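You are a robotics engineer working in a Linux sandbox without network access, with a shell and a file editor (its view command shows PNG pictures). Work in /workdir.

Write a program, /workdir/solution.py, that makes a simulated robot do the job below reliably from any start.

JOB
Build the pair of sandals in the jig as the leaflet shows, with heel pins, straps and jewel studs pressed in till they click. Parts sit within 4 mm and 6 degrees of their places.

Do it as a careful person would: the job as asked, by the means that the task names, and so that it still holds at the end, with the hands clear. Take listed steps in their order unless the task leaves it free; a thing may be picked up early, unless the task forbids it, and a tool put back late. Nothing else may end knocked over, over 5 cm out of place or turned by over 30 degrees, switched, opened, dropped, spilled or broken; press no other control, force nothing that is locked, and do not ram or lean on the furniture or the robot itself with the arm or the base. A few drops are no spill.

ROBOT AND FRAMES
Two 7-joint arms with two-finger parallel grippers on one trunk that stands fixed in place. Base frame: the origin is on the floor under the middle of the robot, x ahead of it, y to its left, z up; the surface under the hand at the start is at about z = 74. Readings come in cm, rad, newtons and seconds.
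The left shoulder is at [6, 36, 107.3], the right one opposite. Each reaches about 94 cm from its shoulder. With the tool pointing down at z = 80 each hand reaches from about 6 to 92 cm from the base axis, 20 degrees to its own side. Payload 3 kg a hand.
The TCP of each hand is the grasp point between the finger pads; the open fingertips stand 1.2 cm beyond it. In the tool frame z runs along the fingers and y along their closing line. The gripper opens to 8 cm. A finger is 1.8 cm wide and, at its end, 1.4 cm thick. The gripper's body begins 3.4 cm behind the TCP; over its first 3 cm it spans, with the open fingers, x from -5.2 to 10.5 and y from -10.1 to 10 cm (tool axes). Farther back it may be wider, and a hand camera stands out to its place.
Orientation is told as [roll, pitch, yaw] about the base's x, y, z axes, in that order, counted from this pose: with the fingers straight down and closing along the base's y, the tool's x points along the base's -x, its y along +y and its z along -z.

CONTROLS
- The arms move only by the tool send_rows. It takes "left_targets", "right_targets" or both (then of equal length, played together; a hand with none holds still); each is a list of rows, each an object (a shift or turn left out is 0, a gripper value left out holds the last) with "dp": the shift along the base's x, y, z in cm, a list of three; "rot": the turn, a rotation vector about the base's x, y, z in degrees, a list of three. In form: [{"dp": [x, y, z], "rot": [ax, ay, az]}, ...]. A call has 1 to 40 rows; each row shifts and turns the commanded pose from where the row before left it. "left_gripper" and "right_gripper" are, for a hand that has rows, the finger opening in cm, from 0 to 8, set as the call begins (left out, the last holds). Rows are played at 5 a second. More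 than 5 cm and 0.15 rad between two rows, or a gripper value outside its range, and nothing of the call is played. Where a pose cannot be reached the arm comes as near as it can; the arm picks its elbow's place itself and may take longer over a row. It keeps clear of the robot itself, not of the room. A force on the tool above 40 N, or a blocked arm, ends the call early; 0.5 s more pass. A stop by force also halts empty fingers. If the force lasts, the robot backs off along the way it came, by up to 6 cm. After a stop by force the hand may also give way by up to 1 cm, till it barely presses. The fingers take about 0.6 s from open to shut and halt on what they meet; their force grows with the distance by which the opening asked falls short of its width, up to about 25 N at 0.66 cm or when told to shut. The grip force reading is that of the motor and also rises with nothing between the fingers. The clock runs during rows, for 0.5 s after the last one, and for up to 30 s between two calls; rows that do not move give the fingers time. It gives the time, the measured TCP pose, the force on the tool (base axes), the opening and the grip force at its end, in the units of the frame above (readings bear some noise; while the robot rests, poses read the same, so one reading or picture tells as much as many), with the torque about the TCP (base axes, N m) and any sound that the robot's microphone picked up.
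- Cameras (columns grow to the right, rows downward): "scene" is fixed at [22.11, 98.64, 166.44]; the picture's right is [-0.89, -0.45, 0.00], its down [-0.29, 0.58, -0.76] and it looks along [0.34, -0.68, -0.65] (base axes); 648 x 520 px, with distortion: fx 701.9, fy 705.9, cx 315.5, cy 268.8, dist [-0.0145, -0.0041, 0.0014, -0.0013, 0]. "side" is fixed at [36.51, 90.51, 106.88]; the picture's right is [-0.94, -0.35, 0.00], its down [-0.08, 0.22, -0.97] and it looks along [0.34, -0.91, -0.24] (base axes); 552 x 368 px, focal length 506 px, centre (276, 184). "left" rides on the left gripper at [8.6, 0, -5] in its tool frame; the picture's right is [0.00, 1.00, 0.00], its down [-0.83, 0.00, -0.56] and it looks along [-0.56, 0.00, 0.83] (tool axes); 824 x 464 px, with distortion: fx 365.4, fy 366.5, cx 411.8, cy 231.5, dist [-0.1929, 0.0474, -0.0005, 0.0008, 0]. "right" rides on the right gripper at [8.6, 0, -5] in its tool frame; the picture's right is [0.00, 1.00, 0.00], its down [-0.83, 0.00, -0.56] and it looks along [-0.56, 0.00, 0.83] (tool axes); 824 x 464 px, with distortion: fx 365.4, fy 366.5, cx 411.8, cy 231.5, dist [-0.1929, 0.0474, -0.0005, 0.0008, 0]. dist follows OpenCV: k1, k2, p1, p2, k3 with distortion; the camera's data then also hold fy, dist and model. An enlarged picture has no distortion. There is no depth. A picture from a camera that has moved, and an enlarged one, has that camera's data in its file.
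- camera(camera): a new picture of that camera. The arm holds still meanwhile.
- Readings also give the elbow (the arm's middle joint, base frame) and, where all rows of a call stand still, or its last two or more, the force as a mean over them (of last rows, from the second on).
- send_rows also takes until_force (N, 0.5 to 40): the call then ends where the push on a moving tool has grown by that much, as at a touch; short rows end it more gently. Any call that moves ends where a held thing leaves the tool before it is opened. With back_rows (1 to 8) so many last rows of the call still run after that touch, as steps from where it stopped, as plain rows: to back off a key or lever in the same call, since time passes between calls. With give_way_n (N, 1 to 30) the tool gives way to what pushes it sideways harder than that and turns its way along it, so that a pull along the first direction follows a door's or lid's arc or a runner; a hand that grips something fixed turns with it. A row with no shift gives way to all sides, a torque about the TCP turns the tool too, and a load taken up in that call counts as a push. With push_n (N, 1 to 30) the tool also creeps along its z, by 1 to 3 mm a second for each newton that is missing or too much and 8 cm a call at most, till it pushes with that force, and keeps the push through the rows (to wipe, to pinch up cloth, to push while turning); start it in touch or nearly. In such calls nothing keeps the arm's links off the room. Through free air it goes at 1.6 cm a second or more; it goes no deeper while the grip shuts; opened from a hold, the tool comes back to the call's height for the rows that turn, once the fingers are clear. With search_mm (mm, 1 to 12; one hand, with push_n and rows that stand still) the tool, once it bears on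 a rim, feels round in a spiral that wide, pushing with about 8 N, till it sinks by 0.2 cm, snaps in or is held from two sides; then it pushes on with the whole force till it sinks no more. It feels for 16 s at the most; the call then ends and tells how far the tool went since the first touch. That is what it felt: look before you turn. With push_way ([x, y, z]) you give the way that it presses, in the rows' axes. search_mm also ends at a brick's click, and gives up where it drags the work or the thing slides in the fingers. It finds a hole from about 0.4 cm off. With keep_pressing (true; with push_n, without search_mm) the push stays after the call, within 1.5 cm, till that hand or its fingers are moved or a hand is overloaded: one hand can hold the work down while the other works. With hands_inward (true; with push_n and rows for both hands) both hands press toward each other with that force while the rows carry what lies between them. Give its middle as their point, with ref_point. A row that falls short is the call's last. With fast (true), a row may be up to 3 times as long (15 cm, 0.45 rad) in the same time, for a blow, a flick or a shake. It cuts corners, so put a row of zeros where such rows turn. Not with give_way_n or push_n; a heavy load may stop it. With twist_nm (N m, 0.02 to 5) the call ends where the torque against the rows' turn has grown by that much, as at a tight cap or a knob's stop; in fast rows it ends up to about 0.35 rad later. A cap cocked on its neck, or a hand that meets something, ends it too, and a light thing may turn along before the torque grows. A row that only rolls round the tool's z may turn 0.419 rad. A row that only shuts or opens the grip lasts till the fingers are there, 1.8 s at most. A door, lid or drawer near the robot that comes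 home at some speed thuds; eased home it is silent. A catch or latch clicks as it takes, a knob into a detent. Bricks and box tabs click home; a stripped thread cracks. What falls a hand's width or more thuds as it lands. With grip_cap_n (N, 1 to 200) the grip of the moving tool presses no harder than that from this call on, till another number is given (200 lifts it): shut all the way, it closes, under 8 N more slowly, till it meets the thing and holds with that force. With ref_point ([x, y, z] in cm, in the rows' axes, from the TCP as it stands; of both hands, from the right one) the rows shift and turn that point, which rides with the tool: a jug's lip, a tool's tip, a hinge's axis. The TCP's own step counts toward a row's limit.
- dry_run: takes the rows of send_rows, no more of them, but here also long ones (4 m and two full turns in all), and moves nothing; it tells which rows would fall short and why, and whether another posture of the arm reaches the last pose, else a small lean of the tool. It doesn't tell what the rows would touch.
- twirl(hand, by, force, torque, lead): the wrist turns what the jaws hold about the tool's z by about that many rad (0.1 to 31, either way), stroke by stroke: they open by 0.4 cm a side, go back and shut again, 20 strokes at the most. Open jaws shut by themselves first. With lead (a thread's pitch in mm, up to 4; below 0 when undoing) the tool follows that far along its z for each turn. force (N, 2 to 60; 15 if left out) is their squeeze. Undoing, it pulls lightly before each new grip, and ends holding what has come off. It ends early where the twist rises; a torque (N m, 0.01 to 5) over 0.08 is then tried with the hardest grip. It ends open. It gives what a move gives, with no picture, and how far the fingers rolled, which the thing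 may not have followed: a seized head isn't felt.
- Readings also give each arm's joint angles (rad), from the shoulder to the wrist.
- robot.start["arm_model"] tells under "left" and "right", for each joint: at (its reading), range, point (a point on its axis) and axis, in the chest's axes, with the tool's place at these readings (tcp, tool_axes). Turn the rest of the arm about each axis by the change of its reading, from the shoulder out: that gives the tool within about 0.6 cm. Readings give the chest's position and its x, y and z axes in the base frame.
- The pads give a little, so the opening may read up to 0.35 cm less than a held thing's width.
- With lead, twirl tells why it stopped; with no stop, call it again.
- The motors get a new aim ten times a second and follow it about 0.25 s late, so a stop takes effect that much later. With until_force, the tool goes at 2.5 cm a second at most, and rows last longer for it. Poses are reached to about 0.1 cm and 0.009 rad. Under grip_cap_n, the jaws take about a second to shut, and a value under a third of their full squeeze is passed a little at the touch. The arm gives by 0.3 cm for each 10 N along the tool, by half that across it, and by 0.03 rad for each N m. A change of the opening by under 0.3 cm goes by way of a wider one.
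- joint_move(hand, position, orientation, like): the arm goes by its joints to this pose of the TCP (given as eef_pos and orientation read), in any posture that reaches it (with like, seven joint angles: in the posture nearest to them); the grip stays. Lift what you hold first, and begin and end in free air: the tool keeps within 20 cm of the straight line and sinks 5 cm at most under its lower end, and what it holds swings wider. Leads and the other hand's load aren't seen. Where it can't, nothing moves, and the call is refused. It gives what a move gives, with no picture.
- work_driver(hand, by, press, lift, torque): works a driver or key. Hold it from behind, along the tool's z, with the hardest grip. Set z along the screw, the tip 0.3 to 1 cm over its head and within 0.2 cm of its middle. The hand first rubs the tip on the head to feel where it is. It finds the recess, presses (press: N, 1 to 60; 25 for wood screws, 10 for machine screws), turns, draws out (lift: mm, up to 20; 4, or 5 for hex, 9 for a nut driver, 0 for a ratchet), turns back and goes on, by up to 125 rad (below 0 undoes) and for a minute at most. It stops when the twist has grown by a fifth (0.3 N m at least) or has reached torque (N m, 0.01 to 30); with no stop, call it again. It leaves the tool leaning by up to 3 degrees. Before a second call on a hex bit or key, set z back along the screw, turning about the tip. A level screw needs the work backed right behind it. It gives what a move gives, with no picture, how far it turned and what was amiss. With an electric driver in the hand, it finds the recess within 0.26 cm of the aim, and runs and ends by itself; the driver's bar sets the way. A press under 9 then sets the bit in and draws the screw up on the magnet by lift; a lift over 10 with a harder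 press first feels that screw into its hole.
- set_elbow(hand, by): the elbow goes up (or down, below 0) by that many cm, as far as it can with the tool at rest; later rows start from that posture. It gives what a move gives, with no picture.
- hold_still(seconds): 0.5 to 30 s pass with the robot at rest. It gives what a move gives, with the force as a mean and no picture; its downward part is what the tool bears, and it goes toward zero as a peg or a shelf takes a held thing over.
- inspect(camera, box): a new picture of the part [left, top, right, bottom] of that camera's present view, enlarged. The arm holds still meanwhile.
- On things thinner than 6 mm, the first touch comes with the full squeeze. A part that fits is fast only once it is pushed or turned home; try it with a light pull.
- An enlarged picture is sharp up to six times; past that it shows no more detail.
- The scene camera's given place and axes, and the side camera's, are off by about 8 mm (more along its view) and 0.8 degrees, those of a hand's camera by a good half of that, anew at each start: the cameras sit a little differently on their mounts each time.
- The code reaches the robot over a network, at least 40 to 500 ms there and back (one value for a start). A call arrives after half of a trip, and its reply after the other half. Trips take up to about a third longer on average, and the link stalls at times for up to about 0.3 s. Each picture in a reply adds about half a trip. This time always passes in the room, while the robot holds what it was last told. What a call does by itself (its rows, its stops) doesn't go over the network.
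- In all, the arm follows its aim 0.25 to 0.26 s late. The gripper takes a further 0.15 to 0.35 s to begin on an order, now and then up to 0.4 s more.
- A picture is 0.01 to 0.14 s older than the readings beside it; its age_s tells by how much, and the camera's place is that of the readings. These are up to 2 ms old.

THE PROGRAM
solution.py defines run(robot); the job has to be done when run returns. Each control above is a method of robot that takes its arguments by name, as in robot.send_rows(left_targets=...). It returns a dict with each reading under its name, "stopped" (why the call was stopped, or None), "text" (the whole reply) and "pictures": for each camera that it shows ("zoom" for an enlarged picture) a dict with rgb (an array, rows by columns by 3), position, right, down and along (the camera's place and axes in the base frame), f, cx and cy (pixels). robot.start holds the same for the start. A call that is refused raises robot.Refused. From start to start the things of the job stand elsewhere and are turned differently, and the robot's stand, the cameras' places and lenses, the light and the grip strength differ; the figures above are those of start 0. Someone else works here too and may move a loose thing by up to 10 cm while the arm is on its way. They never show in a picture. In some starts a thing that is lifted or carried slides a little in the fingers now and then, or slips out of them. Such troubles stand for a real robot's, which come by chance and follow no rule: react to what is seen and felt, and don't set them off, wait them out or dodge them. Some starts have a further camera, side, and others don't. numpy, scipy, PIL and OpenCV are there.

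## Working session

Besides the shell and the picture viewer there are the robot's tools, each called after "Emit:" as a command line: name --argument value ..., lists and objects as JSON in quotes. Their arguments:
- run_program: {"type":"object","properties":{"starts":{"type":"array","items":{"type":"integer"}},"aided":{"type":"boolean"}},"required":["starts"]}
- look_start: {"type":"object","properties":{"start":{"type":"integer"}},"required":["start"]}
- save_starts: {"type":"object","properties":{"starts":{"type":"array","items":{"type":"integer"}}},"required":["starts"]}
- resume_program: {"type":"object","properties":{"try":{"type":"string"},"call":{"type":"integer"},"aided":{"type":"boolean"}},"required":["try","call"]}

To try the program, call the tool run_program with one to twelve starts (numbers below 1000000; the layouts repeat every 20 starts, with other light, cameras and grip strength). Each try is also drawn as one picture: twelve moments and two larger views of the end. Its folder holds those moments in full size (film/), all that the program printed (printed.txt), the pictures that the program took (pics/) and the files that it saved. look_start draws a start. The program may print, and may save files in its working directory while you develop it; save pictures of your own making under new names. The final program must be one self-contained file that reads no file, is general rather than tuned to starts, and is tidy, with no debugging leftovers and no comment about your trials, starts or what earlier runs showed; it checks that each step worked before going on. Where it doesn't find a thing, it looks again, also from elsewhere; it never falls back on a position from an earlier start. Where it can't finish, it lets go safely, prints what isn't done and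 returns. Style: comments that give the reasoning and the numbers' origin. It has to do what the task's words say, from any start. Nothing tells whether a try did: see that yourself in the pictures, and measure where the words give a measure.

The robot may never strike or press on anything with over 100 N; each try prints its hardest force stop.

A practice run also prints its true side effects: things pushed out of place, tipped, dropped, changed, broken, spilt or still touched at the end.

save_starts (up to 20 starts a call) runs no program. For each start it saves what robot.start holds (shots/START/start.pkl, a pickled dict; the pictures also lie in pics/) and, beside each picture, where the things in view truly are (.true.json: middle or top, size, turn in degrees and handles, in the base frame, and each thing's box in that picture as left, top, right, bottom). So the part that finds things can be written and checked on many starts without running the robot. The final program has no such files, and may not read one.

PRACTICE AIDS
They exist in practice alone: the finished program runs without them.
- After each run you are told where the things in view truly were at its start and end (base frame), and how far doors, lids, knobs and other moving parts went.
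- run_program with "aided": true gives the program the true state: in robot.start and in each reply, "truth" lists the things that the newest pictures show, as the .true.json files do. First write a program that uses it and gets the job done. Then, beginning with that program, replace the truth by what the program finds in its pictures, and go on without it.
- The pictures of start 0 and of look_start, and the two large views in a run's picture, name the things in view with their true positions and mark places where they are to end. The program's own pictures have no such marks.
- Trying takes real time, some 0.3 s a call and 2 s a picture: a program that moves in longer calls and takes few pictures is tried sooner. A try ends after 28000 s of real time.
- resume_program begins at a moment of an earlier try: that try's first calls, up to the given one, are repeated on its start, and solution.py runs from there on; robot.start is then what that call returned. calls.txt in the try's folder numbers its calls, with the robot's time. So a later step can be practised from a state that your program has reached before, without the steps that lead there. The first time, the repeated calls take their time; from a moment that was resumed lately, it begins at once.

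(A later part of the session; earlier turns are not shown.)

```bash
cd /workdir && cat src/c_vision.py; cat tools/x_dev.py
```

```text
# ---------------------------------------------------------------- pictures

def colour_tables():
    """For each colour its chance, 0 to 255, over a grid of 64 x 64 x 64 tints."""
    tints = np.indices((64, 64, 64), np.float32).reshape(3, -1).T * TINT_STEP + TINT_LOW
    odds = {name: np.exp(-0.5 * (((tints - mean) / spread) ** 2).sum(axis=1)) / np.prod(spread)
            for name, (mean, spread) in COLOURS.items()}
    total = sum(odds.values()) + 2      # the 2 is a floor for colours of no class
    return {name: np.uint8(255 * value / total) for name, value in odds.items()}


TINT_LOW, TINT_STEP = np.float32([-0.7, -0.5, 2.6]), np.float32([0.021, 0.024, 0.05])
CHANCES = colour_tables()


class View:
    """A pinhole picture and where it was taken from."""

    def __init__(self, picture, hand=None, mount=np.eye(4), cast=np.zeros(3)):
        self.hand, self.cast = hand, cast
        self.f, self.cx, self.cy = picture["f"], picture["cx"], picture["cy"]
        self.rgb = picture["rgb"]
        self.valid = np.ones(self.rgb.shape[:2], np.uint8)
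        if "dist" in picture:
            self.straighten(picture)
        u, _, vt = np.linalg.svd(np.array([picture["right"], picture["down"], picture["along"]]).T)
        self.told = pose(picture["position"], u @ vt)
        self.pose = self.told @ mount
        self.screens = np.zeros((0, 3, 3))      # triangles, in the camera's frame, that block its sight
        self.levels, self.coats, self.votes = {}, {}, None

    def straighten(self, picture):
        """Takes the lens's distortion out; the picture grows so as to keep its corners."""
        height, width = self.rgb.shape[:2]
        size = (int(width * 1.25), int(height * 1.2))
        old = np.array([[self.f, 0, self.cx], [0, picture["fy"], self.cy], [0, 0, 1]])
        self.cx, self.cy = size[0] / 2, size[1] / 2
        new = np.array([[self.f, 0, self.cx], [0, self.f, self.cy], [0, 0, 1]])
        maps = cv2.initUndistortRectifyMap(old, np.array(picture["dist"]), None, new, size, cv2.CV_32FC1)
        self.rgb = cv2.remap(self.rgb, *maps, cv2.INTER_CUBIC, borderMode=cv2.BORDER_REPLICATE)
        self.valid = cv2.erode(cv2.remap(self.valid, *maps, cv2.INTER_NEAREST), np.ones((5, 5)))

    def seen_from(self, frame):
        """The same picture with its pose told in another frame, such as a hand's."""
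        other = copy.copy(self)
        other.pose = inverse(frame) @ self.pose
        return other

    def local(self, points):
        return (points - self.pose[:3, 3]) @ self.pose[:3, :3]

    def pixels(self, local):
        return local[..., :2] / np.maximum(local[..., 2:], 0.5) * self.f + [self.cx, self.cy]

    def project(self, points):
        return self.pixels(self.local(points))

    def rays(self, pixels):
        pixels = np.asarray(pixels, float)
        flat = (pixels - [self.cx, self.cy]) / self.f
        return unit(np.concatenate([flat, np.ones_like(flat[..., :1])], axis=-1) @ self.pose[:3, :3].T)

    def look_up(self, image, pixels, outside=0):
        """Values of a one-channel image of this picture's size at these pixels."""
        column, row = np.rint(pixels[..., 0]).astype(int), np.rint(pixels[..., 1]).astype(int)
        inside = (column >= 0) & (column < image.shape[1]) & (row >= 0) & (row < image.shape[0])
        return np.where(inside, image[row * inside, column * inside], outside)

    def shows(self, points):
        local = self.local(np.asarray(points))
        return (local[..., 2] > 2) & (self.look_up(self.valid, self.pixels(local)) > 0)

    def tints(self):
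        """Each pixel's two colour ratios and brightness, with the camera's cast taken out."""
        r, g, b = np.log(cv2.GaussianBlur(self.rgb, (0, 0), 0.8) + np.float32(8)).transpose(2, 0, 1)
        return np.stack([r - g, g - b, (r + g + b) / 3], axis=-1) - np.float32(self.cast)

    def off_colour(self):
        """By how much the wood and the green table differ from their usual tints."""
        some = self.tints()[::4, ::4][self.valid[::4, ::4] > 0]
        off = np.vstack([some - COLOURS[name][0] for name in ("wood", "green")] + [np.zeros(3)])
        return np.median(off[(np.abs(off[:, :2]) < 0.12).all(axis=1)], axis=0)

    def coat(self, paint):
        """For each pixel the chance, 0 to 255, that it has one of these colours."""
        if not self.coats:
            bins = np.clip((self.tints() - TINT_LOW) / TINT_STEP + 0.5, 0, 63).astype(np.int32) @ np.int32([4096, 64, 1])
            self.coats.update({(name,): table[bins] for name, table in CHANCES.items()})
        if paint not in self.coats:
            self.coats[paint] = sum(self.coats[name, ] for name in paint)
        return self.coats[paint]

    def steps(self, scale, within):
        """For each pixel, 0 to 1, whether a sharp step in colour lies near. scale is in pixels to a cm."""
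        blur = max(0.6, 0.04 * scale)
        colours = np.log(cv2.GaussianBlur(self.rgb, (0, 0), blur) + np.float32(20))
        slope = np.hypot(cv2.Sobel(colours, -1, 1, 0), cv2.Sobel(colours, -1, 0, 1)).max(axis=2) * blur
        size = int(within * scale / 2) * 2 + 1
        return cv2.dilate(np.clip(slope / 0.25 - 0.5, 0, 1), np.ones((size, size)))

    def cover(self, groups, margin):
        """The pixels in or near the convex outline of one of these groups of points."""
        mask = np.zeros_like(self.valid)
        for points in groups:
            outline = cv2.convexHull(np.rint(self.project(points)).astype(np.int32))
            if self.local(points)[:, 2].min() > 0.5:
                cv2.polylines(cv2.fillConvexPoly(mask, outline, 1), [outline], True, 1, margin)
        return mask > 0

    def profiles(self, pixels, step):
        """Log colour at these pixels, smoothed to suit samples that lie step pixels apart.

        The logarithm gives an edge on a black part about the weight of one on a white part.
        """
        level = int(np.clip(np.floor(np.log2(max(step, 1)) + 0.3), 0, 4))
        if level not in self.levels:
            image = self.rgb
            for _ in range(level):
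                image = cv2.pyrDown(image)
            self.levels[level] = image if level else cv2.GaussianBlur(image, (0, 0), 0.6)
        colours = cv2.remap(self.levels[level], np.float32(pixels / 2 ** level), None, cv2.INTER_LINEAR,
                            borderMode=cv2.BORDER_REPLICATE)
        return np.log(colours + np.float32(20))

    def depths(self, triangles):
        """Depth of the nearest of these triangles and the screens, for every third pixel."""
        nearness = np.full(self.valid[::3, ::3].shape, 1e-3, np.float32)
        corners = np.concatenate([self.local(triangles), self.screens])
        rows, columns = np.indices(nearness.shape, np.float32) * 3
        for triangle in corners[(corners[..., 2].max(axis=1) > 1) & (np.linalg.det(corners) < -1e-6)]:
            outline = []        # what lies more than 1 cm before the camera
            for a, b in zip(triangle, np.roll(triangle, -1, axis=0)):
                outline += [a] * bool(a[2] > 1)
                if (a[2] > 1) != (b[2] > 1):
                    outline.append(a + (b - a) * (1 - a[2]) / (b[2] - a[2]))
            spots = np.rint(self.pixels(np.array(outline)) / 3).astype(np.int32)
            low, high = np.maximum(spots.min(axis=0), 0), np.maximum(spots.max(axis=0) + 1, 0)
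            window = np.s_[low[1]:high[1], low[0]:high[0]]
            if nearness[window].size:
                inside = cv2.fillConvexPoly(np.zeros(nearness[window].shape, np.uint8), spots - low, 1)
                a, b, c = np.linalg.solve(triangle, np.ones(3))
                plane = (a * (columns[window] - self.cx) + b * (rows[window] - self.cy)) / self.f + c
                nearness[window] = np.maximum(nearness[window], np.minimum(plane, 1 / max(triangle[:, 2].min(), 1)) * inside)
        return 1 / nearness

    def hides(self, points, triangles):
        """Which of the points lie behind one of the triangles or of this view's screens."""
        local = self.local(points)
        corners = np.concatenate([self.local(triangles), self.screens])
        corners = corners[(corners[..., 2].max(axis=1) > 1) & (np.linalg.det(corners) < -1e-9)]
        flat, spots = corners[..., :2] / np.maximum(corners[..., 2:], 1e-3), local[:, :2] / local[:, 2:]
        low, high = flat.min(axis=1), flat.max(axis=1)
        near = (high > spots.min(axis=0)).all(axis=1) & (low < spots.max(axis=0)).all(axis=1)
        corners, low, high = corners[near], low[near], high[near]
        i, j = np.nonzero((spots[:, :1] > low[:, 0]) & (spots[:, :1] < high[:, 0])
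                          & (spots[:, 1:] > low[:, 1]) & (spots[:, 1:] < high[:, 1]))
        # The point as a mix of the three corners: all shares positive and over 1 in sum is behind.
        shares = np.einsum("nk,nkc->nc", local[i], np.linalg.inv(corners)[j])
        behind = (shares.min(axis=1) > 0) & (shares.sum(axis=1) > 1 + 0.05 / local[i, 2])
        return np.bincount(i[behind], minlength=len(points)) > 0


class Edges:
    """The edge samples of a shape that one view should show, and where it does show them."""

    def __init__(self, view, shape, at, blockers=(), most=320):
        self.view, self.shape = view, shape
        sight = apply(inverse(at), view.pose[:3, 3]) - shape.edge
        front1, front2 = dots(sight, shape.normal1) > 0, dots(sight, shape.normal2) > 0
        wanted = (front1 != front2) | (front1 & shape.sharp)
        wanted &= np.abs(dots(unit(sight), shape.tangent)) < 0.93
        index = np.nonzero(wanted & view.shows(apply(at, shape.edge)))[0]
        self.wanted = shape.length[wanted].sum()
        if len(index):
            lift = np.where(shape.mark[index], 0.25, 0.03)      # a hole's rim may lie down in a groove
            proud = shape.edge[index] + lift[:, None] * unit(shape.normal1[index] + shape.normal2[index])
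            index = index[~view.hides(apply(at, proud), np.concatenate([apply(at, shape.triangles), *blockers]))]
        self.seen = shape.length[index].sum()
        self.index = index[::max(1, int(np.ceil(len(index) / most)))]
        self.contour = (front1 != front2)[self.index]
        self.outline = self.contour | shape.mark[self.index]
        # Across a contour, the way out of the shape lies between its two faces' normals.
        self.outward = (shape.normal1 + shape.normal2)[self.index]

    def search(self, at, reach):
        """Looks up to reach cm to both sides of each sample for the step in colour that is its edge."""
        view, steps = self.view, 8
        local = view.local(apply(at, self.shape.edge[self.index]))
        tangent = self.shape.tangent[self.index] @ at[:3, :3].T @ view.pose[:3, :3]
        pixels = view.pixels(local)
        along = unit(view.pixels(local + 0.01 * tangent) - pixels)
        across = along[:, ::-1] * [1, -1]
        outward = view.pixels(local + 0.01 * self.outward @ at[:3, :3].T @ view.pose[:3, :3]) - pixels
        across *= np.where(dots(across, outward) < 0, -1, 1)[:, None]
        self.scale = view.f / np.median(local[:, 2])            # pixels to a cm
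        step = max(0.8, reach * self.scale / steps)
        offsets = np.arange(-steps - 2, steps + 3) * step
        beside = min(1.5 * step + 1, 0.12 * self.scale)
        line = pixels[:, None] + offsets[:, None] * across[:, None]
        colours = sum(view.profiles(line + way * beside * along[:, None], step) for way in (-1, 0, 1)) / 3
        slope = np.sqrt((colours[:, 2:] - colours[:, :-2]) ** 2 @ np.ones(3))
        before, middle, after = slope[:, :-2], slope[:, 1:-1], slope[:, 2:]
        peak = (middle >= before) & (middle > after) & (middle > 0.035)
        nearness = np.exp(-0.5 * (np.arange(-steps, steps + 1) / (0.6 * steps)) ** 2)
        fitting = np.ones(middle.shape)
        if self.shape.paint and reach > 0.12:
            # In a wide search, favour a step that has the shape's own colour on its inner side only.
            gap = max(step, 2.0)
            inner, outer = (view.look_up(view.coat(self.shape.paint), pixels[:, None] + (
                offsets[2:-2, None] + way * gap) * across[:, None]) / 255 for way in (-1, 1))
            fitting = np.where(self.contour[:, None], 0.25 + 0.75 * np.maximum(inner - outer, 0), 0.5)
        best = np.argmax(peak * np.minimum(middle, 0.6) ** 0.7 * nearness * fitting, axis=1)
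        rows = np.arange(len(best))
        self.fitting = fitting[rows, best]
        b, m, a = before[rows, best], middle[rows, best], after[rows, best]
        offset = (best - steps + 0.5 * (b - a) / np.minimum(b - 2 * m + a, -1e-6) * peak[rows, best]) * step
        self.strength = m * peak[rows, best]
        # Each find is kept as the plane through the camera and the edge, in the camera's frame.
        found = (pixels + offset[:, None] * across - [view.cx, view.cy]) / view.f
        self.planes = unit(np.cross(np.c_[found, np.ones(len(found))], np.c_[along, np.zeros(len(found))]))

    def errors(self, at):
        """Sample points, the normals of their planes, and their distances from these planes."""
        points = apply(at, self.shape.edge[self.index])
        normals = self.planes @ self.view.pose[:3, :3].T
        return points, normals, dots(points - self.view.pose[:3, 3], normals)

    def weights(self, errors, reach, ease=1):
        """Weak steps count less, and so do finds that disagree with the rest (Cauchy weights).

        A crease inside the outline is trusted only in a narrow search: in a wide one it is drawn to
        the stronger outline beside it. Neighbouring samples err alike, so a view counts as 40 at most.
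        """
        spread = max(0.22 * reach, 0.6 / self.scale)
        trust = np.minimum(self.strength / 0.15, 1) * np.where(self.outline, 1, 0.15 if reach > 0.12 else 0.6)
        trust = trust * self.fitting * min(1, 40 / len(errors))
        return trust / (1 + (errors / spread / ease) ** 2) ** 2 / (spread + 0.01) ** 2

    def found(self, at):
        """The share of the outline that the picture shows within 0.04 cm, or 1.2 pixels."""
        close = np.abs(self.errors(at)[2]) < max(0.04, 1.2 / self.scale)
        return np.average(close * np.minimum(self.strength / 0.1, 1), weights=np.where(self.outline, 1, 0.2))


def twist_between(a, b, about):
    """The twist about a point that takes pose a to pose b."""
    return np.r_[apply(b @ inverse(a), about) - about, turn_between(a, b)]


def slack(shift, degrees, axes=np.eye(3)):
    """Inverse covariance of a pose that is known to within so many cm and degrees, in these axes."""
    both = np.kron(np.eye(2), axes)
    return both @ np.diag(1 / np.r_[np.ones(3) * shift, np.radians(np.ones(3) * degrees)] ** 2) @ both.T


def fit(shape, at, views, reaches, known=slack(1.5, 20), blockers=(), about=None):
    """Moves a shape till its edges lie on those in the views, with ever narrower searches.

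    Returns the pose, the share of its visible outline that was found, and the share that was visible.
    """
    start, finds = at, []
    about = apply(at, shape.centre) if about is None else about
    for number, reach in enumerate(reaches):
        if number % 2 == 0:
            finds = [Edges(view, shape, at, blockers) for view in views]
            finds = [e for e in finds if len(e.index) > 8]
        for edges in finds:
            edges.search(at, reach)
        for ease in (4, 2, 1.3, 1):
            normal, pull = known.copy(), known @ twist_between(start, at, about)
            for edges in finds:
                points, planes, errors = edges.errors(at)
                slopes = np.c_[planes, np.cross(points - about, planes)]
                weighted = slopes * edges.weights(errors, reach, ease)[:, None]
                normal += weighted.T @ slopes
                pull += weighted.T @ errors
            at = twisted(at, -np.linalg.solve(normal, pull), about)
    if not finds:
        return start, 0.0, 0.0
    seen = [e.seen for e in finds]
    return at, np.average([e.found(at) for e in finds], weights=seen), max(e.seen / e.wanted for e in finds)


# ---------------------------------------------------------------- the bench and the cameras' mounts

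def find_bench(views, table):
    """Rough pose of the bench: the place and turn at which its plan best matches wood and green."""
    cell = 0.5
    x, y = np.meshgrid(np.arange(15, 115, cell), np.arange(-80, 80, cell), indexing="ij")
    ground = np.stack([x, y, np.full_like(x, table + 0.4)], axis=-1)
    votes = np.zeros(x.shape, np.float32)
    for view in views:
        r, g, b = np.log(cv2.blur(view.rgb, (3, 3)) + np.float32(10)).transpose(2, 0, 1)
        wooden = ((r > g + 0.06) & (g > b + 0.22)).astype(np.float32) - (g > r + 0.1)
        votes += view.look_up(wooden, view.project(ground)) * view.shows(ground)
    size, centre = 200, np.array([14.0, 0])
    plan = np.zeros((size, size), np.float32)
    for solid, value in [(box(-8, 32, -40, 40, 0, 1), -1)] + [(s, 1) for s in WOOD]:
        corners = (solid[0, :, :2] - centre) / cell + size / 2
        cv2.fillPoly(plan, [np.rint(corners[:, ::-1]).astype(np.int32)], value)
    best = (-np.inf, None)
    for degrees in np.arange(-40, 41, 2.0):
        turned = cv2.warpAffine(plan, cv2.getRotationMatrix2D((size / 2, size / 2), degrees, 1), (size, size))
        match = cv2.filter2D(np.clip(votes, -1, 1), -1, turned, borderType=cv2.BORDER_CONSTANT)
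        spot = np.unravel_index(match.argmax(), match.shape)
        if match[spot] > best[0]:
            rotation = turn(Z, degrees)
            best = (match[spot], pose([x[spot], y[spot], table] - rotation[:, :2] @ centre, rotation))
    return best[1], best[0] / np.abs(plan).sum()


def calibrate(views, bench, mount, reaches, blockers=()):
    """The bench's pose in one arm's readings, and how that arm's camera really sits on its mount.

    The bench gives the camera's aim; the open fingers, which are close by, give its place on the hand.
    """
    fingers = Shape(finger_solids(8), step=0.1)
    start, about = bench, apply(bench, BENCH.centre)
    known = np.zeros((12, 12))
    known[:6, :6], known[6:, 6:] = slack((2, 2, 0.5), (0.3, 0.3, 3)), slack(0.6, 0.6)
    for reach in reaches:
        finds = []
        for view in views:
            tool = view.told @ inverse(CAMERA)
            view.pose = view.told @ mount
            view.screens = np.zeros((0, 3, 3))
            finds.append((Edges(view, fingers, tool), tool, min(reach, 0.6)))
            view.screens = view.local(apply(tool, fingers.triangles))
            finds.append((Edges(view, BENCH, bench, [apply(bench, b) for b in blockers], 500), None, reach))
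        finds = [f for f in finds if len(f[0].index) > 8]
        for edges, tool, width in finds:
            edges.search(bench if tool is None else tool, width)
        for ease in (4, 2, 1.3, 1):
            off = np.r_[twist_between(start, bench, about), mount[:3, 3], turn_between(np.eye(4), mount)]
            normal, pull = known.copy(), known @ off
            for edges, tool, width in finds:
                points, planes, errors = edges.errors(bench if tool is None else tool)
                slopes = np.c_[np.c_[planes, np.cross(points - about, planes)] * (tool is None),
                               -edges.planes, -np.cross(edges.view.local(points), edges.planes)]
                weighted = slopes * edges.weights(errors, width, ease)[:, None] * (4 if tool is None else 0.3)
                normal += weighted.T @ slopes
                pull += weighted.T @ errors
            step = -np.linalg.solve(normal, pull)
            bench, mount = twisted(bench, step[:6], about), mount @ twisted(np.eye(4), step[6:], np.zeros(3))
            for view in views:
                view.pose = view.told @ mount
    return bench, mount, np.mean([edges.found(bench) for edges, tool, _ in finds if tool is None])
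# ======================= development wrapper (never in the final file)
import os as _os, json as _json, pickle as _pk, time as _time, traceback as _tb
try:
    import threadpoolctl as _tp; _tp.threadpool_limits(1)
except Exception: pass
cv2.setNumThreads(1)
np.set_printoptions(precision=2, suppress=True, linewidth=200)
_CFG = {}
class _D: calls = 0; t = 0; f = None; nview = 0; t0 = _time.time(); job = None
def _log(*a):
    _D.f.write('%4d %4.0f %4.0f ' % (_D.calls, _D.t, _time.time() - _D.t0) + ' '.join(str(x) for x in a) + '\n'); _D.f.flush()
def _eul(M): return np.r_[M[:3, 3], Rotation.from_matrix(M[:3, :3]).as_euler('xyz', degrees=True)].round(2)
def _six(M): return np.r_[M[:3, 3], np.degrees(Rotation.from_matrix(M[:3, :3]).as_rotvec())].round(2)
class _Robot:
    def __init__(s, r): s._r = r; s.start = r.start; s.Refused = r.Refused
    def __getattr__(s, n):
        f = getattr(s._r, n)
        def g(**k):
            _D.calls += 1
            try: r = f(**k)
            except s._r.Refused as e: _log('   REFUSED', n, e); raise
            _D.t = r.get('time_s', _D.t)
            extra = {a: b for a, b in r.items() if a not in s._known and not a.startswith(('left', 'right')) and n != 'dry_run'}
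            if n == 'send_rows':
                h = 'left' if 'left_targets' in k else 'right'
                if r['stopped'] or extra or any(x in k for x in ('until_force', 'push_n')) or _CFG.get('verbose'):
                    _log('      rows', h, len(k[h + '_targets']), {a: b for a, b in k.items() if 'targets' not in a}, 'stop:', r['stopped'] and r['stopped'].replace("; the commanded pose now lies on the row's line, as far along as the tool got", '').replace('the force on the tool changed by as much as was asked', 'TOUCH'), 'F', r[h + '_wrist_force'], 'op', r[h + '_opening'], {a: b for a, b in extra.items() if not a.startswith('stopped in')}, r['text'].split('time_s')[0][-300:].strip() if 'push_n' in k else '')
            if n == 'dry_run' and 'every row' not in r['text']: _log('      dry', r['text'])
            if r.get('truth'): s.truth = r['truth']
            return r
        return g
    _known = {'stopped', 'text', 'time_s', 'chest position', 'chest axes', 'truth', 'pictures'}
def _vid(v):
    if not hasattr(v, 'file'):
        _D.nview += 1; v.file = _os.path.abspath('v%03d.pkl' % _D.nview)
    if not _os.path.exists(v.file):
        d = dict(v.__dict__, levels={}, coats={}, votes=None); d['rgb'] = cv2.imencode('.png', v.rgb, [cv2.IMWRITE_PNG_COMPRESSION, 1])[1]; d['valid'] = np.packbits(v.valid)
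        _pk.dump(d, open(v.file, 'wb'))
    return v.file
def _vload(f, cache={}):
    if f not in cache:
        v = View.__new__(View); v.__dict__.update(_pk.load(open(f, 'rb'))); v.rgb = cv2.imdecode(v.rgb, 1)
        v.valid = np.unpackbits(v.valid)[:v.rgb.size // 3].reshape(v.rgb.shape[:2]); cache[f] = v
    return cache[f]
def _pd(p): return dict({k: v for k, v in p.__dict__.items() if k != 'shape'}, views=[_vid(v) for v in p.views])
def _pl(d):
    p = Part(d['name'], d['at']); p.__dict__.update(d); p.views = [_vload(f) for f in d['views']]; return p
def _save(j):
    ix = j.bench.parts.index
    d = dict(calls=_D.calls, start=j.link.robot.start, readings={k: v for k, v in j.link.readings.items() if k != 'pictures'}, leaf=j.bench.clutter[-1], parts=[_pd(p) for p in j.bench.parts],
             phantoms=[_pd(p) for p in j.bench.phantoms], job={k: v for k, v in j.__dict__.items() if k not in ('link', 'bench', 'arms', 'seats')},
             arms=[dict(base=a.base, mount=a.mount, cast=a.cast, offsets=a.offsets, pictured=a.pictured, load=a.load and (ix(a.load.part),) + tuple(a.load[1:])) for a in j.arms],
             seats=[dict({k: v for k, v in s.__dict__.items() if k not in ('step', 'support', 'nominal')}, part=s.part and ix(s.part)) for s in j.seats])
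    st = _os.path.abspath('start.pkl')
    if not _os.path.exists(st): _pk.dump(d['start'], open(st, 'wb'))
    d['start'] = st; _pk.dump(d, open('ck%04d.pkl' % _D.calls, 'wb'))
def _load(robot, f):
    d = _pk.load(open(f, 'rb')); robot.start = _pk.load(open(d['start'], 'rb'))
    global find_bench
    keep, find_bench = find_bench, lambda *a: (pose(), 1)
    j = Job(robot); find_bench = keep
    j.link.readings = d['readings']; j.bench.put_up(d['leaf']); j.__dict__.update(d['job'])
    j.bench.parts = [_pl(p) for p in d['parts']]; j.bench.phantoms = [_pl(p) for p in d['phantoms']]
    for a, x in zip(j.arms, d['arms']):
        a.__dict__.update(x); a.load = x['load'] and Load(j.bench.parts[x['load'][0]], *x['load'][1:])
    for s, x in zip(j.seats, d['seats']):
        s.__dict__.update(x); s.part = None if x['part'] is None else j.bench.parts[x['part']]
    _D.calls = d['calls']; return j
def _hd(h): return '%s w%.1f/%.1f th%d lean%d yaw%d c%.1f' % (h.arm.hand[0], h.width, h.opening, angle(h.grip[:3, 2], -Z), angle(h.tool[:3, 2], -Z), _eul(h.tool @ pose(rotation=TOOL_DOWN))[5], h.cost)
def _wrap(cls, name, before=None, after=None):
    f = getattr(cls, name)
    def g(self, *a, **k):
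        c = before(self, *a, **k) if before else None
        r = f(self, *a, **k)
        if after: after(self, r, c, *a, **k)
        return r
    setattr(cls, name, g)
class _Stop(Exception): pass
def _ck(j):
    _save(j)
    if sum(s.part is not None for s in j.seats) >= _CFG.get('seats', 99) or _D.setbacks >= _CFG.get('setbacks', 99) or _time.time() - _D.t0 > _CFG.get('seconds', 1e9): raise _Stop
def _items(name, items):
    _pk.dump(items, open('o%04d_%s.pkl' % (_D.calls, name), 'wb'))
def _install():
    _D.setbacks = 0
    global print
    _p = print
    def print(*a):
        _log('##', *a); _D.setbacks += a[0].startswith('Setback')
        if not a[0].startswith('Done'): _p(_D.calls, *a)
    _wrap(Job, 'put_right', _ck)
    _wrap(Arm, 'look', None, lambda s, r, c, *a, **k: (setattr(_D, 'last', (getattr(_D, 'last', []) + [r])[-4:]), s.mount[0, 3] and _vid(r)))
    _wrap(Cell, 'calibrate', None, lambda s, r, c, v: _log('calibrated', [_vid(x)[-8:-4] for x in v][::21], [(_six(a.base), _six(a.mount)) for a in s.arms], 'leaf', s.bench.clutter[-1][0, :, 1].mean().round(1)))
    _wrap(Bench, 'search', lambda s, *a: len(s.parts), lambda s, r, c, v, lo, hi: _log('search', lo, hi, [_vid(x)[-8:-4] for x in v][-4:], ''.join('\n          + %s %s %.2f' % (p.name, _eul(p.at), p.score) for p in s.parts[c:]), 'missing', s.missing(), [(p.name, p.centre().round(), round(p.score, 2)) for p in r[:4]]))
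    def ex(s, r, c, p):
        _log('examined', c, '->', p.name, _eul(p.at), '%.2f' % p.score, p in s.bench.parts, [_vid(v)[-8:-4] for v in _D.last[-3:]]); _items('examine', ([_vid(v) for v in p.views], [(p.name, p.at)]))
    _wrap(Cell, 'examine', lambda s, p: '%s %s %.2f' % (p.name, _eul(p.at), p.score), ex)
    _wrap(Job, 'carry_out', lambda s, p, pl, seat: _log('PLAN', p.name, _eul(p.at), '->', seat, '%.1f' % pl.cost, _hd(pl.pick), '|', _hd(pl.put), '' if pl.meeting is None else 'HANDOVER %s' % _eul(pl.meeting)))
    def cf(s, r, c, p, arm):
        _log('   confirm', (_six(p.at @ inverse(c))[3:]), (p.at - c)[:3, 3]); _items('confirm', ([_vid(_D.last[-1])], [(p.name, p.at)]))
    _wrap(Worker, 'confirm', lambda s, p, arm: p.at.copy(), cf)
    _wrap(Worker, 'close_on', None, lambda s, r, c, p, h, t: _log('   closed', h.arm.read('opening'), 'of %.2f' % h.width, 'grip', h.arm.read('gripper_force'), 'off', _six(inverse(t) @ h.arm.tool())))
    def ml(s, r, c, arm, views):
        _log('   load %.2f' % r, (arm.load.at - c)[:3, 3], _six(arm.load.at @ inverse(c))[3:], [_vid(v)[-8:-4] for v in views]); _items('load', ([_vid(v) for v in views], [(arm.load.part.name, arm.tool() @ arm.load.at)]))
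    _wrap(Worker, 'measure_load', lambda s, arm, v: arm.load.at.copy(), ml)
    def mb(s, r, c, seat, arm):
        sp = seat.support and seat.support.part
        _log('   support', _eul(sp.at) if sp else _six(seat.jig), 'part', _eul(arm.load.part.at)); _items('both', ([_vid(v) for v in r], [(arm.load.part.name, arm.load.part.at)] + ([(sp.name, sp.at)] if sp else [('jig', seat.jig)])))
    _wrap(Worker, 'measure_both', None, mb)
    _wrap(Worker, 'let_go', lambda s, arm, o: _log('   let go at', _eul(arm.tool() @ arm.load.at)))
    def ins(s, r, c, seat, p):
        _log('   seat', np.round(r, 2), _eul(p.at), 'wanted', _eul(seat.pose())); _items('seat', ([_vid(v) for v in p.views], [(p.name, p.at)]))
    _wrap(Worker, 'inspect_seat', None, ins)
    _wrap(Worker, 'press', None, lambda s, r, c, *a: _log('   pressed', r))
    if _CFG.get('verbose'):
        _wrap(Arm, 'follow', None, lambda s, r, c, path, *a, **k: path and _log('         arrival', _six(inverse(path[-1]) @ s.tool())))
    global fit
    _fit = fit
    if _CFG.get('fits'):
        def fit(shape, *a, **k):
            r = _fit(shape, *a, **k)
            who = __import__('sys')._getframe(1).f_code.co_name
            if who not in ('judge', 'find_leaflet'): _log('         fit', who, '%.2f %.2f' % r[1:])
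            return r
_real_run = run
def run(robot):
    _CFG.update(_json.load(open('/workdir/devcfg.json'))); _D.f = open('log.txt', 'w'); _install(); robot = _Robot(robot)
    try:
        if _CFG.get('resume'):
            j = _load(robot, _CFG['resume'])
            if _CFG.get('code'): exec(open(_CFG['code']).read(), dict(globals(), j=j, robot=robot)); return
            j.work()
            for arm in j.arms: j.park(arm)
        else: _real_run(robot)
    except _Stop: _log('stopped by config')
    except Exception: _log(_tb.format_exc()); print('CRASH', _tb.format_exc()[-600:])
    _log('end, cpu %.0f' % _time.process_time(), 'rss', __import__('resource').getrusage(0).ru_maxrss // 1000)
```

```bash
cd /workdir && cat tools/ed.py tools/dev.py tools/lg.sh tools/ov.py tools/t_reach.py; ls runs | tail -8; grep -n "pin" runs/013_start21/log.txt | head; cat runs/013_start21/calls.txt | sed -n 285,293p
```

```text
def sub(f,a,b):
    f='/workdir/src/'+f+'.py' if '/' not in f else f
    s=open(f).read(); assert s.count(a)==1,(f,s.count(a),a); open(f,'w').write(s.replace(a,b))
def between(f,a,b,new):
    f='/workdir/src/'+f+'.py' if '/' not in f else f
    s=open(f).read(); assert s.count(a)==1,(f,s.count(a),a); i=s.index(a); j=s.index(b,i+len(a)) if b else len(s); open(f,'w').write(s[:i]+new+s[j:])
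import sys,pickle,glob,os,json,time
sys.path.insert(0,'/workdir/tools')
for _f in sorted(glob.glob('/workdir/src/*.py')): exec(compile(open(_f).read(),_f,'exec'))
from mont import mont
np.set_printoptions(precision=3,suppress=True,linewidth=200)
def mnt(x): return pose(x[:3],Rotation.from_rotvec(x[3:]).as_matrix())
def six(M): return np.r_[M[:3,3],np.degrees(Rotation.from_matrix(M[:3,:3]).as_rotvec())]
def eul(M): return np.r_[M[:3,3],Rotation.from_matrix(M[:3,:3]).as_euler('xyz',degrees=True)].round(2)
def ld(f): return pickle.load(open(f,'rb'))
def draw(v,items,up=1,rot=True,crop=None,gain=1.2,blockers=()):
    im=np.clip(cv2.resize(v.rgb,None,fx=up,fy=up,interpolation=cv2.INTER_CUBIC)*float(gain),0,255).astype(np.uint8); P=[]
    cols=[(255,0,255),(0,255,255),(255,255,0),(255,60,60)]
    for k,(shape,at) in enumerate(items):
        e=Edges(v,shape,at,blockers,most=5000); p=(v.project(apply(at,shape.edge[e.index]))+0.5)*up-0.5; P.append(p)
        for q in p: cv2.circle(im,(int(round(q[0]*16)),int(round(q[1]*16))),10,cols[k%4],-1,cv2.LINE_AA,4)
    if crop:
        p=(v.project(apply(items[0][1],items[0][0].hull))+.5)*up-.5
        c=(p.min(0)+p.max(0))/2; w,h=crop; s=max(((p.max(0)-p.min(0))*1.4/[w,h]))
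        M=np.array([[1/s,0,w/2-c[0]/s],[0,1/s,h/2-c[1]/s]]); im=cv2.warpAffine(im,M,(w,h),flags=cv2.INTER_AREA)
    return np.ascontiguousarray(im[::-1,::-1]) if rot else im
def survey_dir(s): return '/workdir/runs/%s_start%d/'%('007' if s<10 else '008',s)
_cal=ld('/workdir/view/cal.pkl') if os.path.exists('/workdir/view/cal.pkl') else {}
def survey(s):
    V=[]
    for h in HANDS:
        b,m=_cal[s,h]
        for i in range(6):
            v=View(ld(survey_dir(s)+'%s%d.pkl'%(h[0].upper(),i))['pic'],h,m); v.name='%s%d'%(h[0].upper(),i)
            v.screens=v.local(apply(v.told@inverse(CAMERA),mesh(finger_solids(8)))); v.pose=inverse(b)@v.pose; V.append(v)
    return V
def ortho(v,xr,yr,z=0,res=.08,step=5):
    x=np.arange(xr[1],xr[0],-res); y=np.arange(yr[1],yr[0],-res); XX,YY=np.meshgrid(x,y,indexing='ij')
    P=np.stack([XX,YY,0*XX+z],-1); uv=v.project(P).astype(np.float32)
    a=np.clip(cv2.remap(v.rgb,uv[...,0],uv[...,1],cv2.INTER_LINEAR)*1.2*v.shows(P)[...,None],0,255).astype(np.uint8); g=a.copy()
    for t in np.arange(np.ceil(xr[0]/step)*step,xr[1],step):
        c=int((xr[1]-t)/res); cv2.line(g,(0,c),(len(y),c),(255,0,255),1); cv2.putText(a,'%g'%t,(2,c),0,.4,(255,255,0),1)
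    for t in np.arange(np.ceil(yr[0]/step)*step,yr[1],step):
        c=int((yr[1]-t)/res); cv2.line(g,(c,0),(c,len(x)),(255,0,255),1); cv2.putText(a,'%g'%t,(c+2,12),0,.4,(255,255,0),1)
    return cv2.addWeighted(a,.7,g,.3,0)
TN={'heel tip':'heel tip','pegged heel':'heel','left slotted sole':'left sole','right slotted sole':'right sole','bent shank':'shank','left footbed':'left footbed','right footbed':'right footbed','padded heel pin':'pin','tall silver strap':'tall strap','low glitter strap':'low strap','jewel stud':'stud'}
Y0=[2,-3,7,12,-3,7,7,2,12,7,-3,7,7,2,-3,-3,12,7,7,7]
def truth(s):
    seen={}
    for f in sorted(glob.glob(f'/workdir/shots/{s}/pics/*.true.json')+glob.glob(f'/workdir/shots/{s+20}/pics/*.true.json')):
        for t in json.load(open(f))['things']: seen[t['name'],tuple(np.round(t['centre'][:2]))]=(TN[t['name']],np.array(t['centre'])-[52.6,Y0[s%20],74],t['yaw'],t['tilt'])
    return list(seen.values())
old_survey=survey
def mkview(d):
    v=View.__new__(View); v.votes=None; v.cast=np.zeros(3); v.__dict__.update(d); return v
def survey(s):
    f=sorted(glob.glob('/workdir/runs/*_start%d/survey.pkl'%s))
    V=[mkview(x) for x in ld(f[-1])['views']] if f else old_survey(s)
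    for h in HANDS:
        own=[v for v in V if v.hand==h]
        for v in own: v.cast=np.zeros(3)
        c=np.median([v.off_colour() for v in own],0)
        for v in own: v.cast=c
    return V
def world(s):
    d=ld('/workdir/view/world%d.pkl'%s); B=Bench(); B.put_up(d['leaf']); B.parts=[Part(*p) for p in d['parts']]; return B
def job(run,call=None):
    """The job as it stood at a checkpoint, with a robot that does nothing."""
    g=globals()
    if '_load' not in g: exec(open('/workdir/tools/x_dev.py').read().split('_real_run')[0],g)
    d=glob.glob('/workdir/runs/%s*'%run)[0]; fs=sorted(glob.glob(d+'/ck*.pkl'))
    class R: pass
    return g['_load'](R(),fs[-1] if call is None else [f for f in fs if int(f[-8:-4])<=call][-1])
#!/bin/bash
# lg.sh RUN [from] [to] [v]: condensed log
f=$(ls -d /workdir/runs/$1*)/log.txt
if [ -z "$4" ]; then P='arrival|  fit |confirm|closed|^ +\+ |calibrated|rows .*stop: None.*\{\} *$|rows .*TOUCH.*\{\} *$'; else P='  fit |^ +\+ '; fi
awk -v a=${2:-0} -v b=${3:-99999} '($1+0>=a && $1+0<=b) || $1+0==0' $f | grep -Ev "$P" | sed -E 's/ +/ /g; s/^ ?([0-9]+) [0-9]+ [0-9]+/\1/; s/\[ /[/g; s/ \]/]/g' | cut -c1-${W:-190}
# usage: ov.py RUN pattern... : draws the saved overlays
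from dev import *
exec(open('/workdir/tools/x_dev.py').read().split('_real_run')[0])
d=glob.glob('/workdir/runs/%s*'%sys.argv[1])[0]; ims=[]
for pat in sys.argv[2:]:
    if pat[0]=='v': ims.append(draw(_vload(d+'/'+pat+'.pkl'),[])); continue
    for f in sorted(glob.glob(d+'/o*%s*.pkl'%pat)):
        vs,items=ld(f)
        for v in vs[:int(os.environ.get('NV',2))]:
            v=_vload(v); it=[(JIG_SHAPE if n=='jig' else SHAPES[n],at) for n,at in items]
            im=draw(v,it,blockers=[apply(a,s.triangles) for s,a in it]+[mesh(JIG+WOOD)]); cv2.putText(im,os.path.basename(f)[:-4]+' '+v.file[-8:-4],(5,22),0,.8,(255,255,0),2); ims.append(im)
mont(ims,'/workdir/view/a.png',int(os.environ.get('NC',2)))
print(len(ims))
from dev import *
class R: start=ld('/workdir/shots/0/start.pkl')
def desc(h): return '%s w%.1f/%.1f th%d lean%d c%.1f room%.1f'%(h.arm.hand[0],h.width,h.opening,angle(h.grip[:3,2],-Z),angle(h.tool[:3,2],-Z),h.cost,h.arm.wrist_room(h.joints[None],G0)[0])
for s in map(int,sys.argv[1:]):
    B=world(s); L=Link(R); arms=[Arm(L,h,pose((52.6,Y0[s%20],74))) for h in HANDS]; G0=B.bare
    for p in B.parts:
        l=settled(p.name,p.at,B.bare)
        if l is not None and angle(l[2,:3],p.at[2,:3])<(20 if p.name=='stud' else 5) and abs(l[2,3]-p.at[2,3])<.3: p.at=l
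    for p in B.parts:
        t=time.time(); G=grips_of(p.name); picks=G.holds(p.at,B.bare,arms); sk=not picks
        if sk: G=grips_of(p.name,True); picks=G.holds(p.at,B.bare,arms)
        t=time.time()-t
        b=min(picks.values(),key=lambda h:h.cost+G.costs[h.number],default=None)
        if sk or b.cost>2.5 or len(picks)<4:
            c=p.centre(); d=min(np.linalg.norm(c+[52.6,Y0[s],74]-[6,y,107.3]) for y in (36,-36))
            print('L%d'%s,p.name,c.round(1),'yaw',int(eul(p.at)[5]),'tilt',int(angle(p.at[:3,2],Z)),'dist %.1f'%d,"SKEW"*sk,len(picks),b and desc(b)+" g%.1f roll%d"%(G.costs[b.number],abs(90-angle(b.tool[:3,1],Z))),'%.1fs'%t,flush=True)
010_start25
010_start32
011_start21
012_start21
013_start21
013_start25
013_start26
013_start27
31:          + pin [  16.04   14.68    2.56    1.34   63.44 -159.99] 0.85
38:          + pin [ 14.6   -2.48   2.39 -55.86  55.1  -16.98] 0.72
45:  37   74  191 examined pin [ 14.6   -2.48   2.39 -55.86  55.1  -16.98] 0.72 -> pin [ 14.55  -2.46   2.48 -42.42  64.18  -1.67] 0.88 True ['v022', 'v023', 'v024']
90:  65  144  272 PLAN pin [ 14.55  -2.46   2.48 -42.42  64.18  -1.67] -> None 0.7 l w3.4/4.4 th72 lean0 yaw-136 c0.1 | l w3.4/4.4 th72 lean0 yaw0 c0.1 
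117:  80  177  305 examined pin [-11.08  16.84   1.61 -45.76  63.07 132.3 ] 0.00 -> pin [-11.05  16.59   1.76 -56.18  55.2  123.05] 0.86 True ['v034', 'v035', 'v036']
536: 293  584  799 PLAN pin [-11.05  16.59   1.76 -56.18  55.2  123.05] -> pin of the left sandal 3.7 r w3.4/4.4 th36 lean35 yaw-175 c1.3 | r w3.4/4.4 th36 lean36 yaw-179 c2.1 
603: 326  641  890 search [-17.25 -24.78] [-1.29 -8.82] ['v107', 'v108', 'v109']  missing ['pin'] [('pin', array([ -9., -16.,   3.]), np.float64(0.28)), ('pin', array([ -9., -16.,   0.]), np.float64(0.13)), ('pin', array([ -8., -17.,   1.]), np.float64(0.12)), ('pin', array([ -9., -16.,   0.]), np.float64(0.11))]
604: 326  641  890 examined pin [-11.04 -15.78   3.51 -56.33  55.25  88.79] 0.00 -> pin [-11.04 -15.78   3.51 -56.33  55.25  88.79] 0.00 False ['v107', 'v108', 'v109']
613: 334  662  915 search [-25.25 -32.78] [ 6.71 -0.82] ['v110', 'v111', 'v112', 'v113']  missing ['pin'] [('pin', array([ -9., -16.,   3.]), np.float64(0.29)), ('pin', array([ -9., -16.,   3.]), np.float64(0.28)), ('pin', array([ -9., -16.,   3.]), np.float64(0.27)), ('pin', array([-10., -14.,   1.]), np.float64(0.23))]
620: 340  678  932 search [-16.55 -24.27] [-0.59 -8.31] ['v114', 'v115', 'v116']  missing ['pin'] [('pin', array([ -9., -16.,   3.]), np.float64(0.26)), ('pin', array([ -9., -16.,   3.]), np.float64(0.18)), ('pin', array([ -9., -16.,   3.]), np.float64(0.17)), ('pin', array([-10., -14.,   2.]), np.float64(0.12))]
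285 570.0 s inspect
286 571.7 s send_rows
287 574.0 s send_rows
288 575.5 s send_rows
289 577.4 s send_rows
290 577.5 s inspect
291 577.8 s inspect
292 584.5 s send_rows
293 584.8 s dry_run
```

```bash
cd /workdir && tools/lg.sh 013_start21 291 316 v | cut -c1-200 | head -60
```

```text
291 seat [0.11 0.14] [0. -5.15 5.45 0.05 -0.24 0.2] wanted [-0.08 -5.17 5.4 0. 0. 0.29]
291 ## Done: right footbed of the right sandal
292 rows left 18 {} stop: None F [1.0, -0.7, 0.2] op 7.98 {} 
292 arrival [-0.07 -0.04 0.24 0.24 -0.47 0.05]
293 PLAN pin [-11.05 16.59 1.76 -56.18 55.2 123.05] -> pin of the left sandal 3.7 r w3.4/4.4 th36 lean35 yaw-175 c1.3 | r w3.4/4.4 th36 lean36 yaw-179 c2.1 
294 rows right 7 {'right_gripper': 4.38} stop: None F [0.0, -0.1, 0.0] op 4.38 {} 
294 arrival [-0.15 -0.01 -0. 0.17 0.05 -0.01]
295 confirm [-0.03 0.11 -0.05] [-0. -0. 0.01]
296 rows right 3 {} stop: None F [0.4, -0.2, 1.2] op 4.38 {} 
296 arrival [0.11 0.02 0.05 -0.01 -0.3 0.19]
297 rows right 7 {'until_force': 5} stop: None F [0.2, -0.5, 0.4] op 4.38 {} 
297 arrival [-0.04 0.03 -0.07 -0.11 -0.01 -0.23]
298 rows right 2 {} stop: None F [-0.1, -0.4, -0.3] op 4.38 {} 
298 arrival [0.02 -0.01 -0.04 -0.11 0.1 -0.23]
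299 rows right 3 {'right_gripper': 0.0} stop: None F [-0.6, 1.0, 0.0] op 3.22 {} 
299 closed 3.22 of 3.38 grip 42.3 off [0.03 0.01 -0.03 0.35 -0.01 0.1]
300 rows right 6 {'until_force': 15} stop: None F [-0.7, -0.1, -0.4] op 3.22 {} 
300 arrival [-0. -0. -0.04 0. 0. 0.]
301 load 0.83 [0.11 0.01 -0.15] [0.26 -3.01 -0.18] ['v102']
302 rows right 12 {} stop: None F [-0.3, 0.0, 0.2] op 3.22 {} 
302 arrival [0.14 0.01 0.02 -0.19 0.13 0.]
303 rows left 11 {'left_gripper': 8.0} stop: None F [0.9, 0.6, 0.0] op 7.98 {} 
303 arrival [0.04 0.02 -0.06 0.1 0.47 -0.06]
305 load 0.83 [-0.11 -0.02 0.15] [-0.29 2.12 0.19] ['v103', 'v104']
305 support [0.09 5.07 5.45 -0.08 -0.08 0.38] part [-0.02 5.06 12.05 -0.73 2.35 150.67]
306 rows right 3 {} stop: None F [-0.7, -0.2, 0.1] op 3.22 {} 
306 arrival [-0.13 0.1 0.04 -0.1 -0.07 -0.08]
307 rows right 2 {} stop: None F [0.2, -0.3, 0.5] op 3.22 {} 
307 arrival [0.05 -0.11 0.01 -0.1 -0.07 -0.08]
308 rows right 2 {} stop: None F [-0.1, 0.3, 0.3] op 3.22 {} 
308 arrival [-0.09 0.03 -0.04 0.2 -0.07 0.34]
309 rows right 2 {} stop: None F [0.1, 0.0, -0.4] op 3.22 {} 
309 arrival [0.06 0.02 -0. -0.1 -0.07 -0.08]
310 rows right 13 {'until_force': 5} stop: stopped in row 8 (right hand): TOUCH F [-0.4, -1.5, -1.7] op 3.22 {} 
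310 arrival [-1.25 -0.01 -1.82 -0.16 -0.07 -0.08]
311 rows right 7 {} stop: None F [-0.5, 0.4, -0.6] op 3.22 {} 
311 arrival [0.01 0.05 -0.12 -0.1 -0.07 -0.08]
313 load 0.61 [-0.03 -0.05 0.] [-0.1 -6.3 0.1] ['v105', 'v106']
313 ## Setback: the left footbed of the left sandal doesn't lie as it did
314 rows left 11 {} stop: None F [-0.3, -0.3, 1.3] op 7.98 {} 
314 arrival [-0.01 0.19 -0. 0.01 0.07 0.06]
315 rows right 16 {} stop: stopped in row 16 (right hand): the force on the tool passed its limit at 44 N (the readings are from after the stop); the commanded pose is now the measured one F
315 arrival [1.32 0.04 -2.27 0.19 0.5 0.1]
315 ## Setback: the right hand didn't arrive (stopped in row 16 (right hand): the force on the tool passed its limit at 44 N (the readings are from after the stop); the commanded pose is now
316 rows right 2 {} stop: stopped in row 2 (right hand): the force on the tool passed its limit at 43 N (the readings are from after the stop); the commanded pose is now the measured one F [
316 arrival [0.83 0.1 -1.81 -0.2 0.68 0.24]
316 ## Setback: the right hand didn't arrive (stopped in row 2 (right hand): the force on the tool passed its limit at 43 N (the readings are from after the stop); the commanded pose is now 
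```

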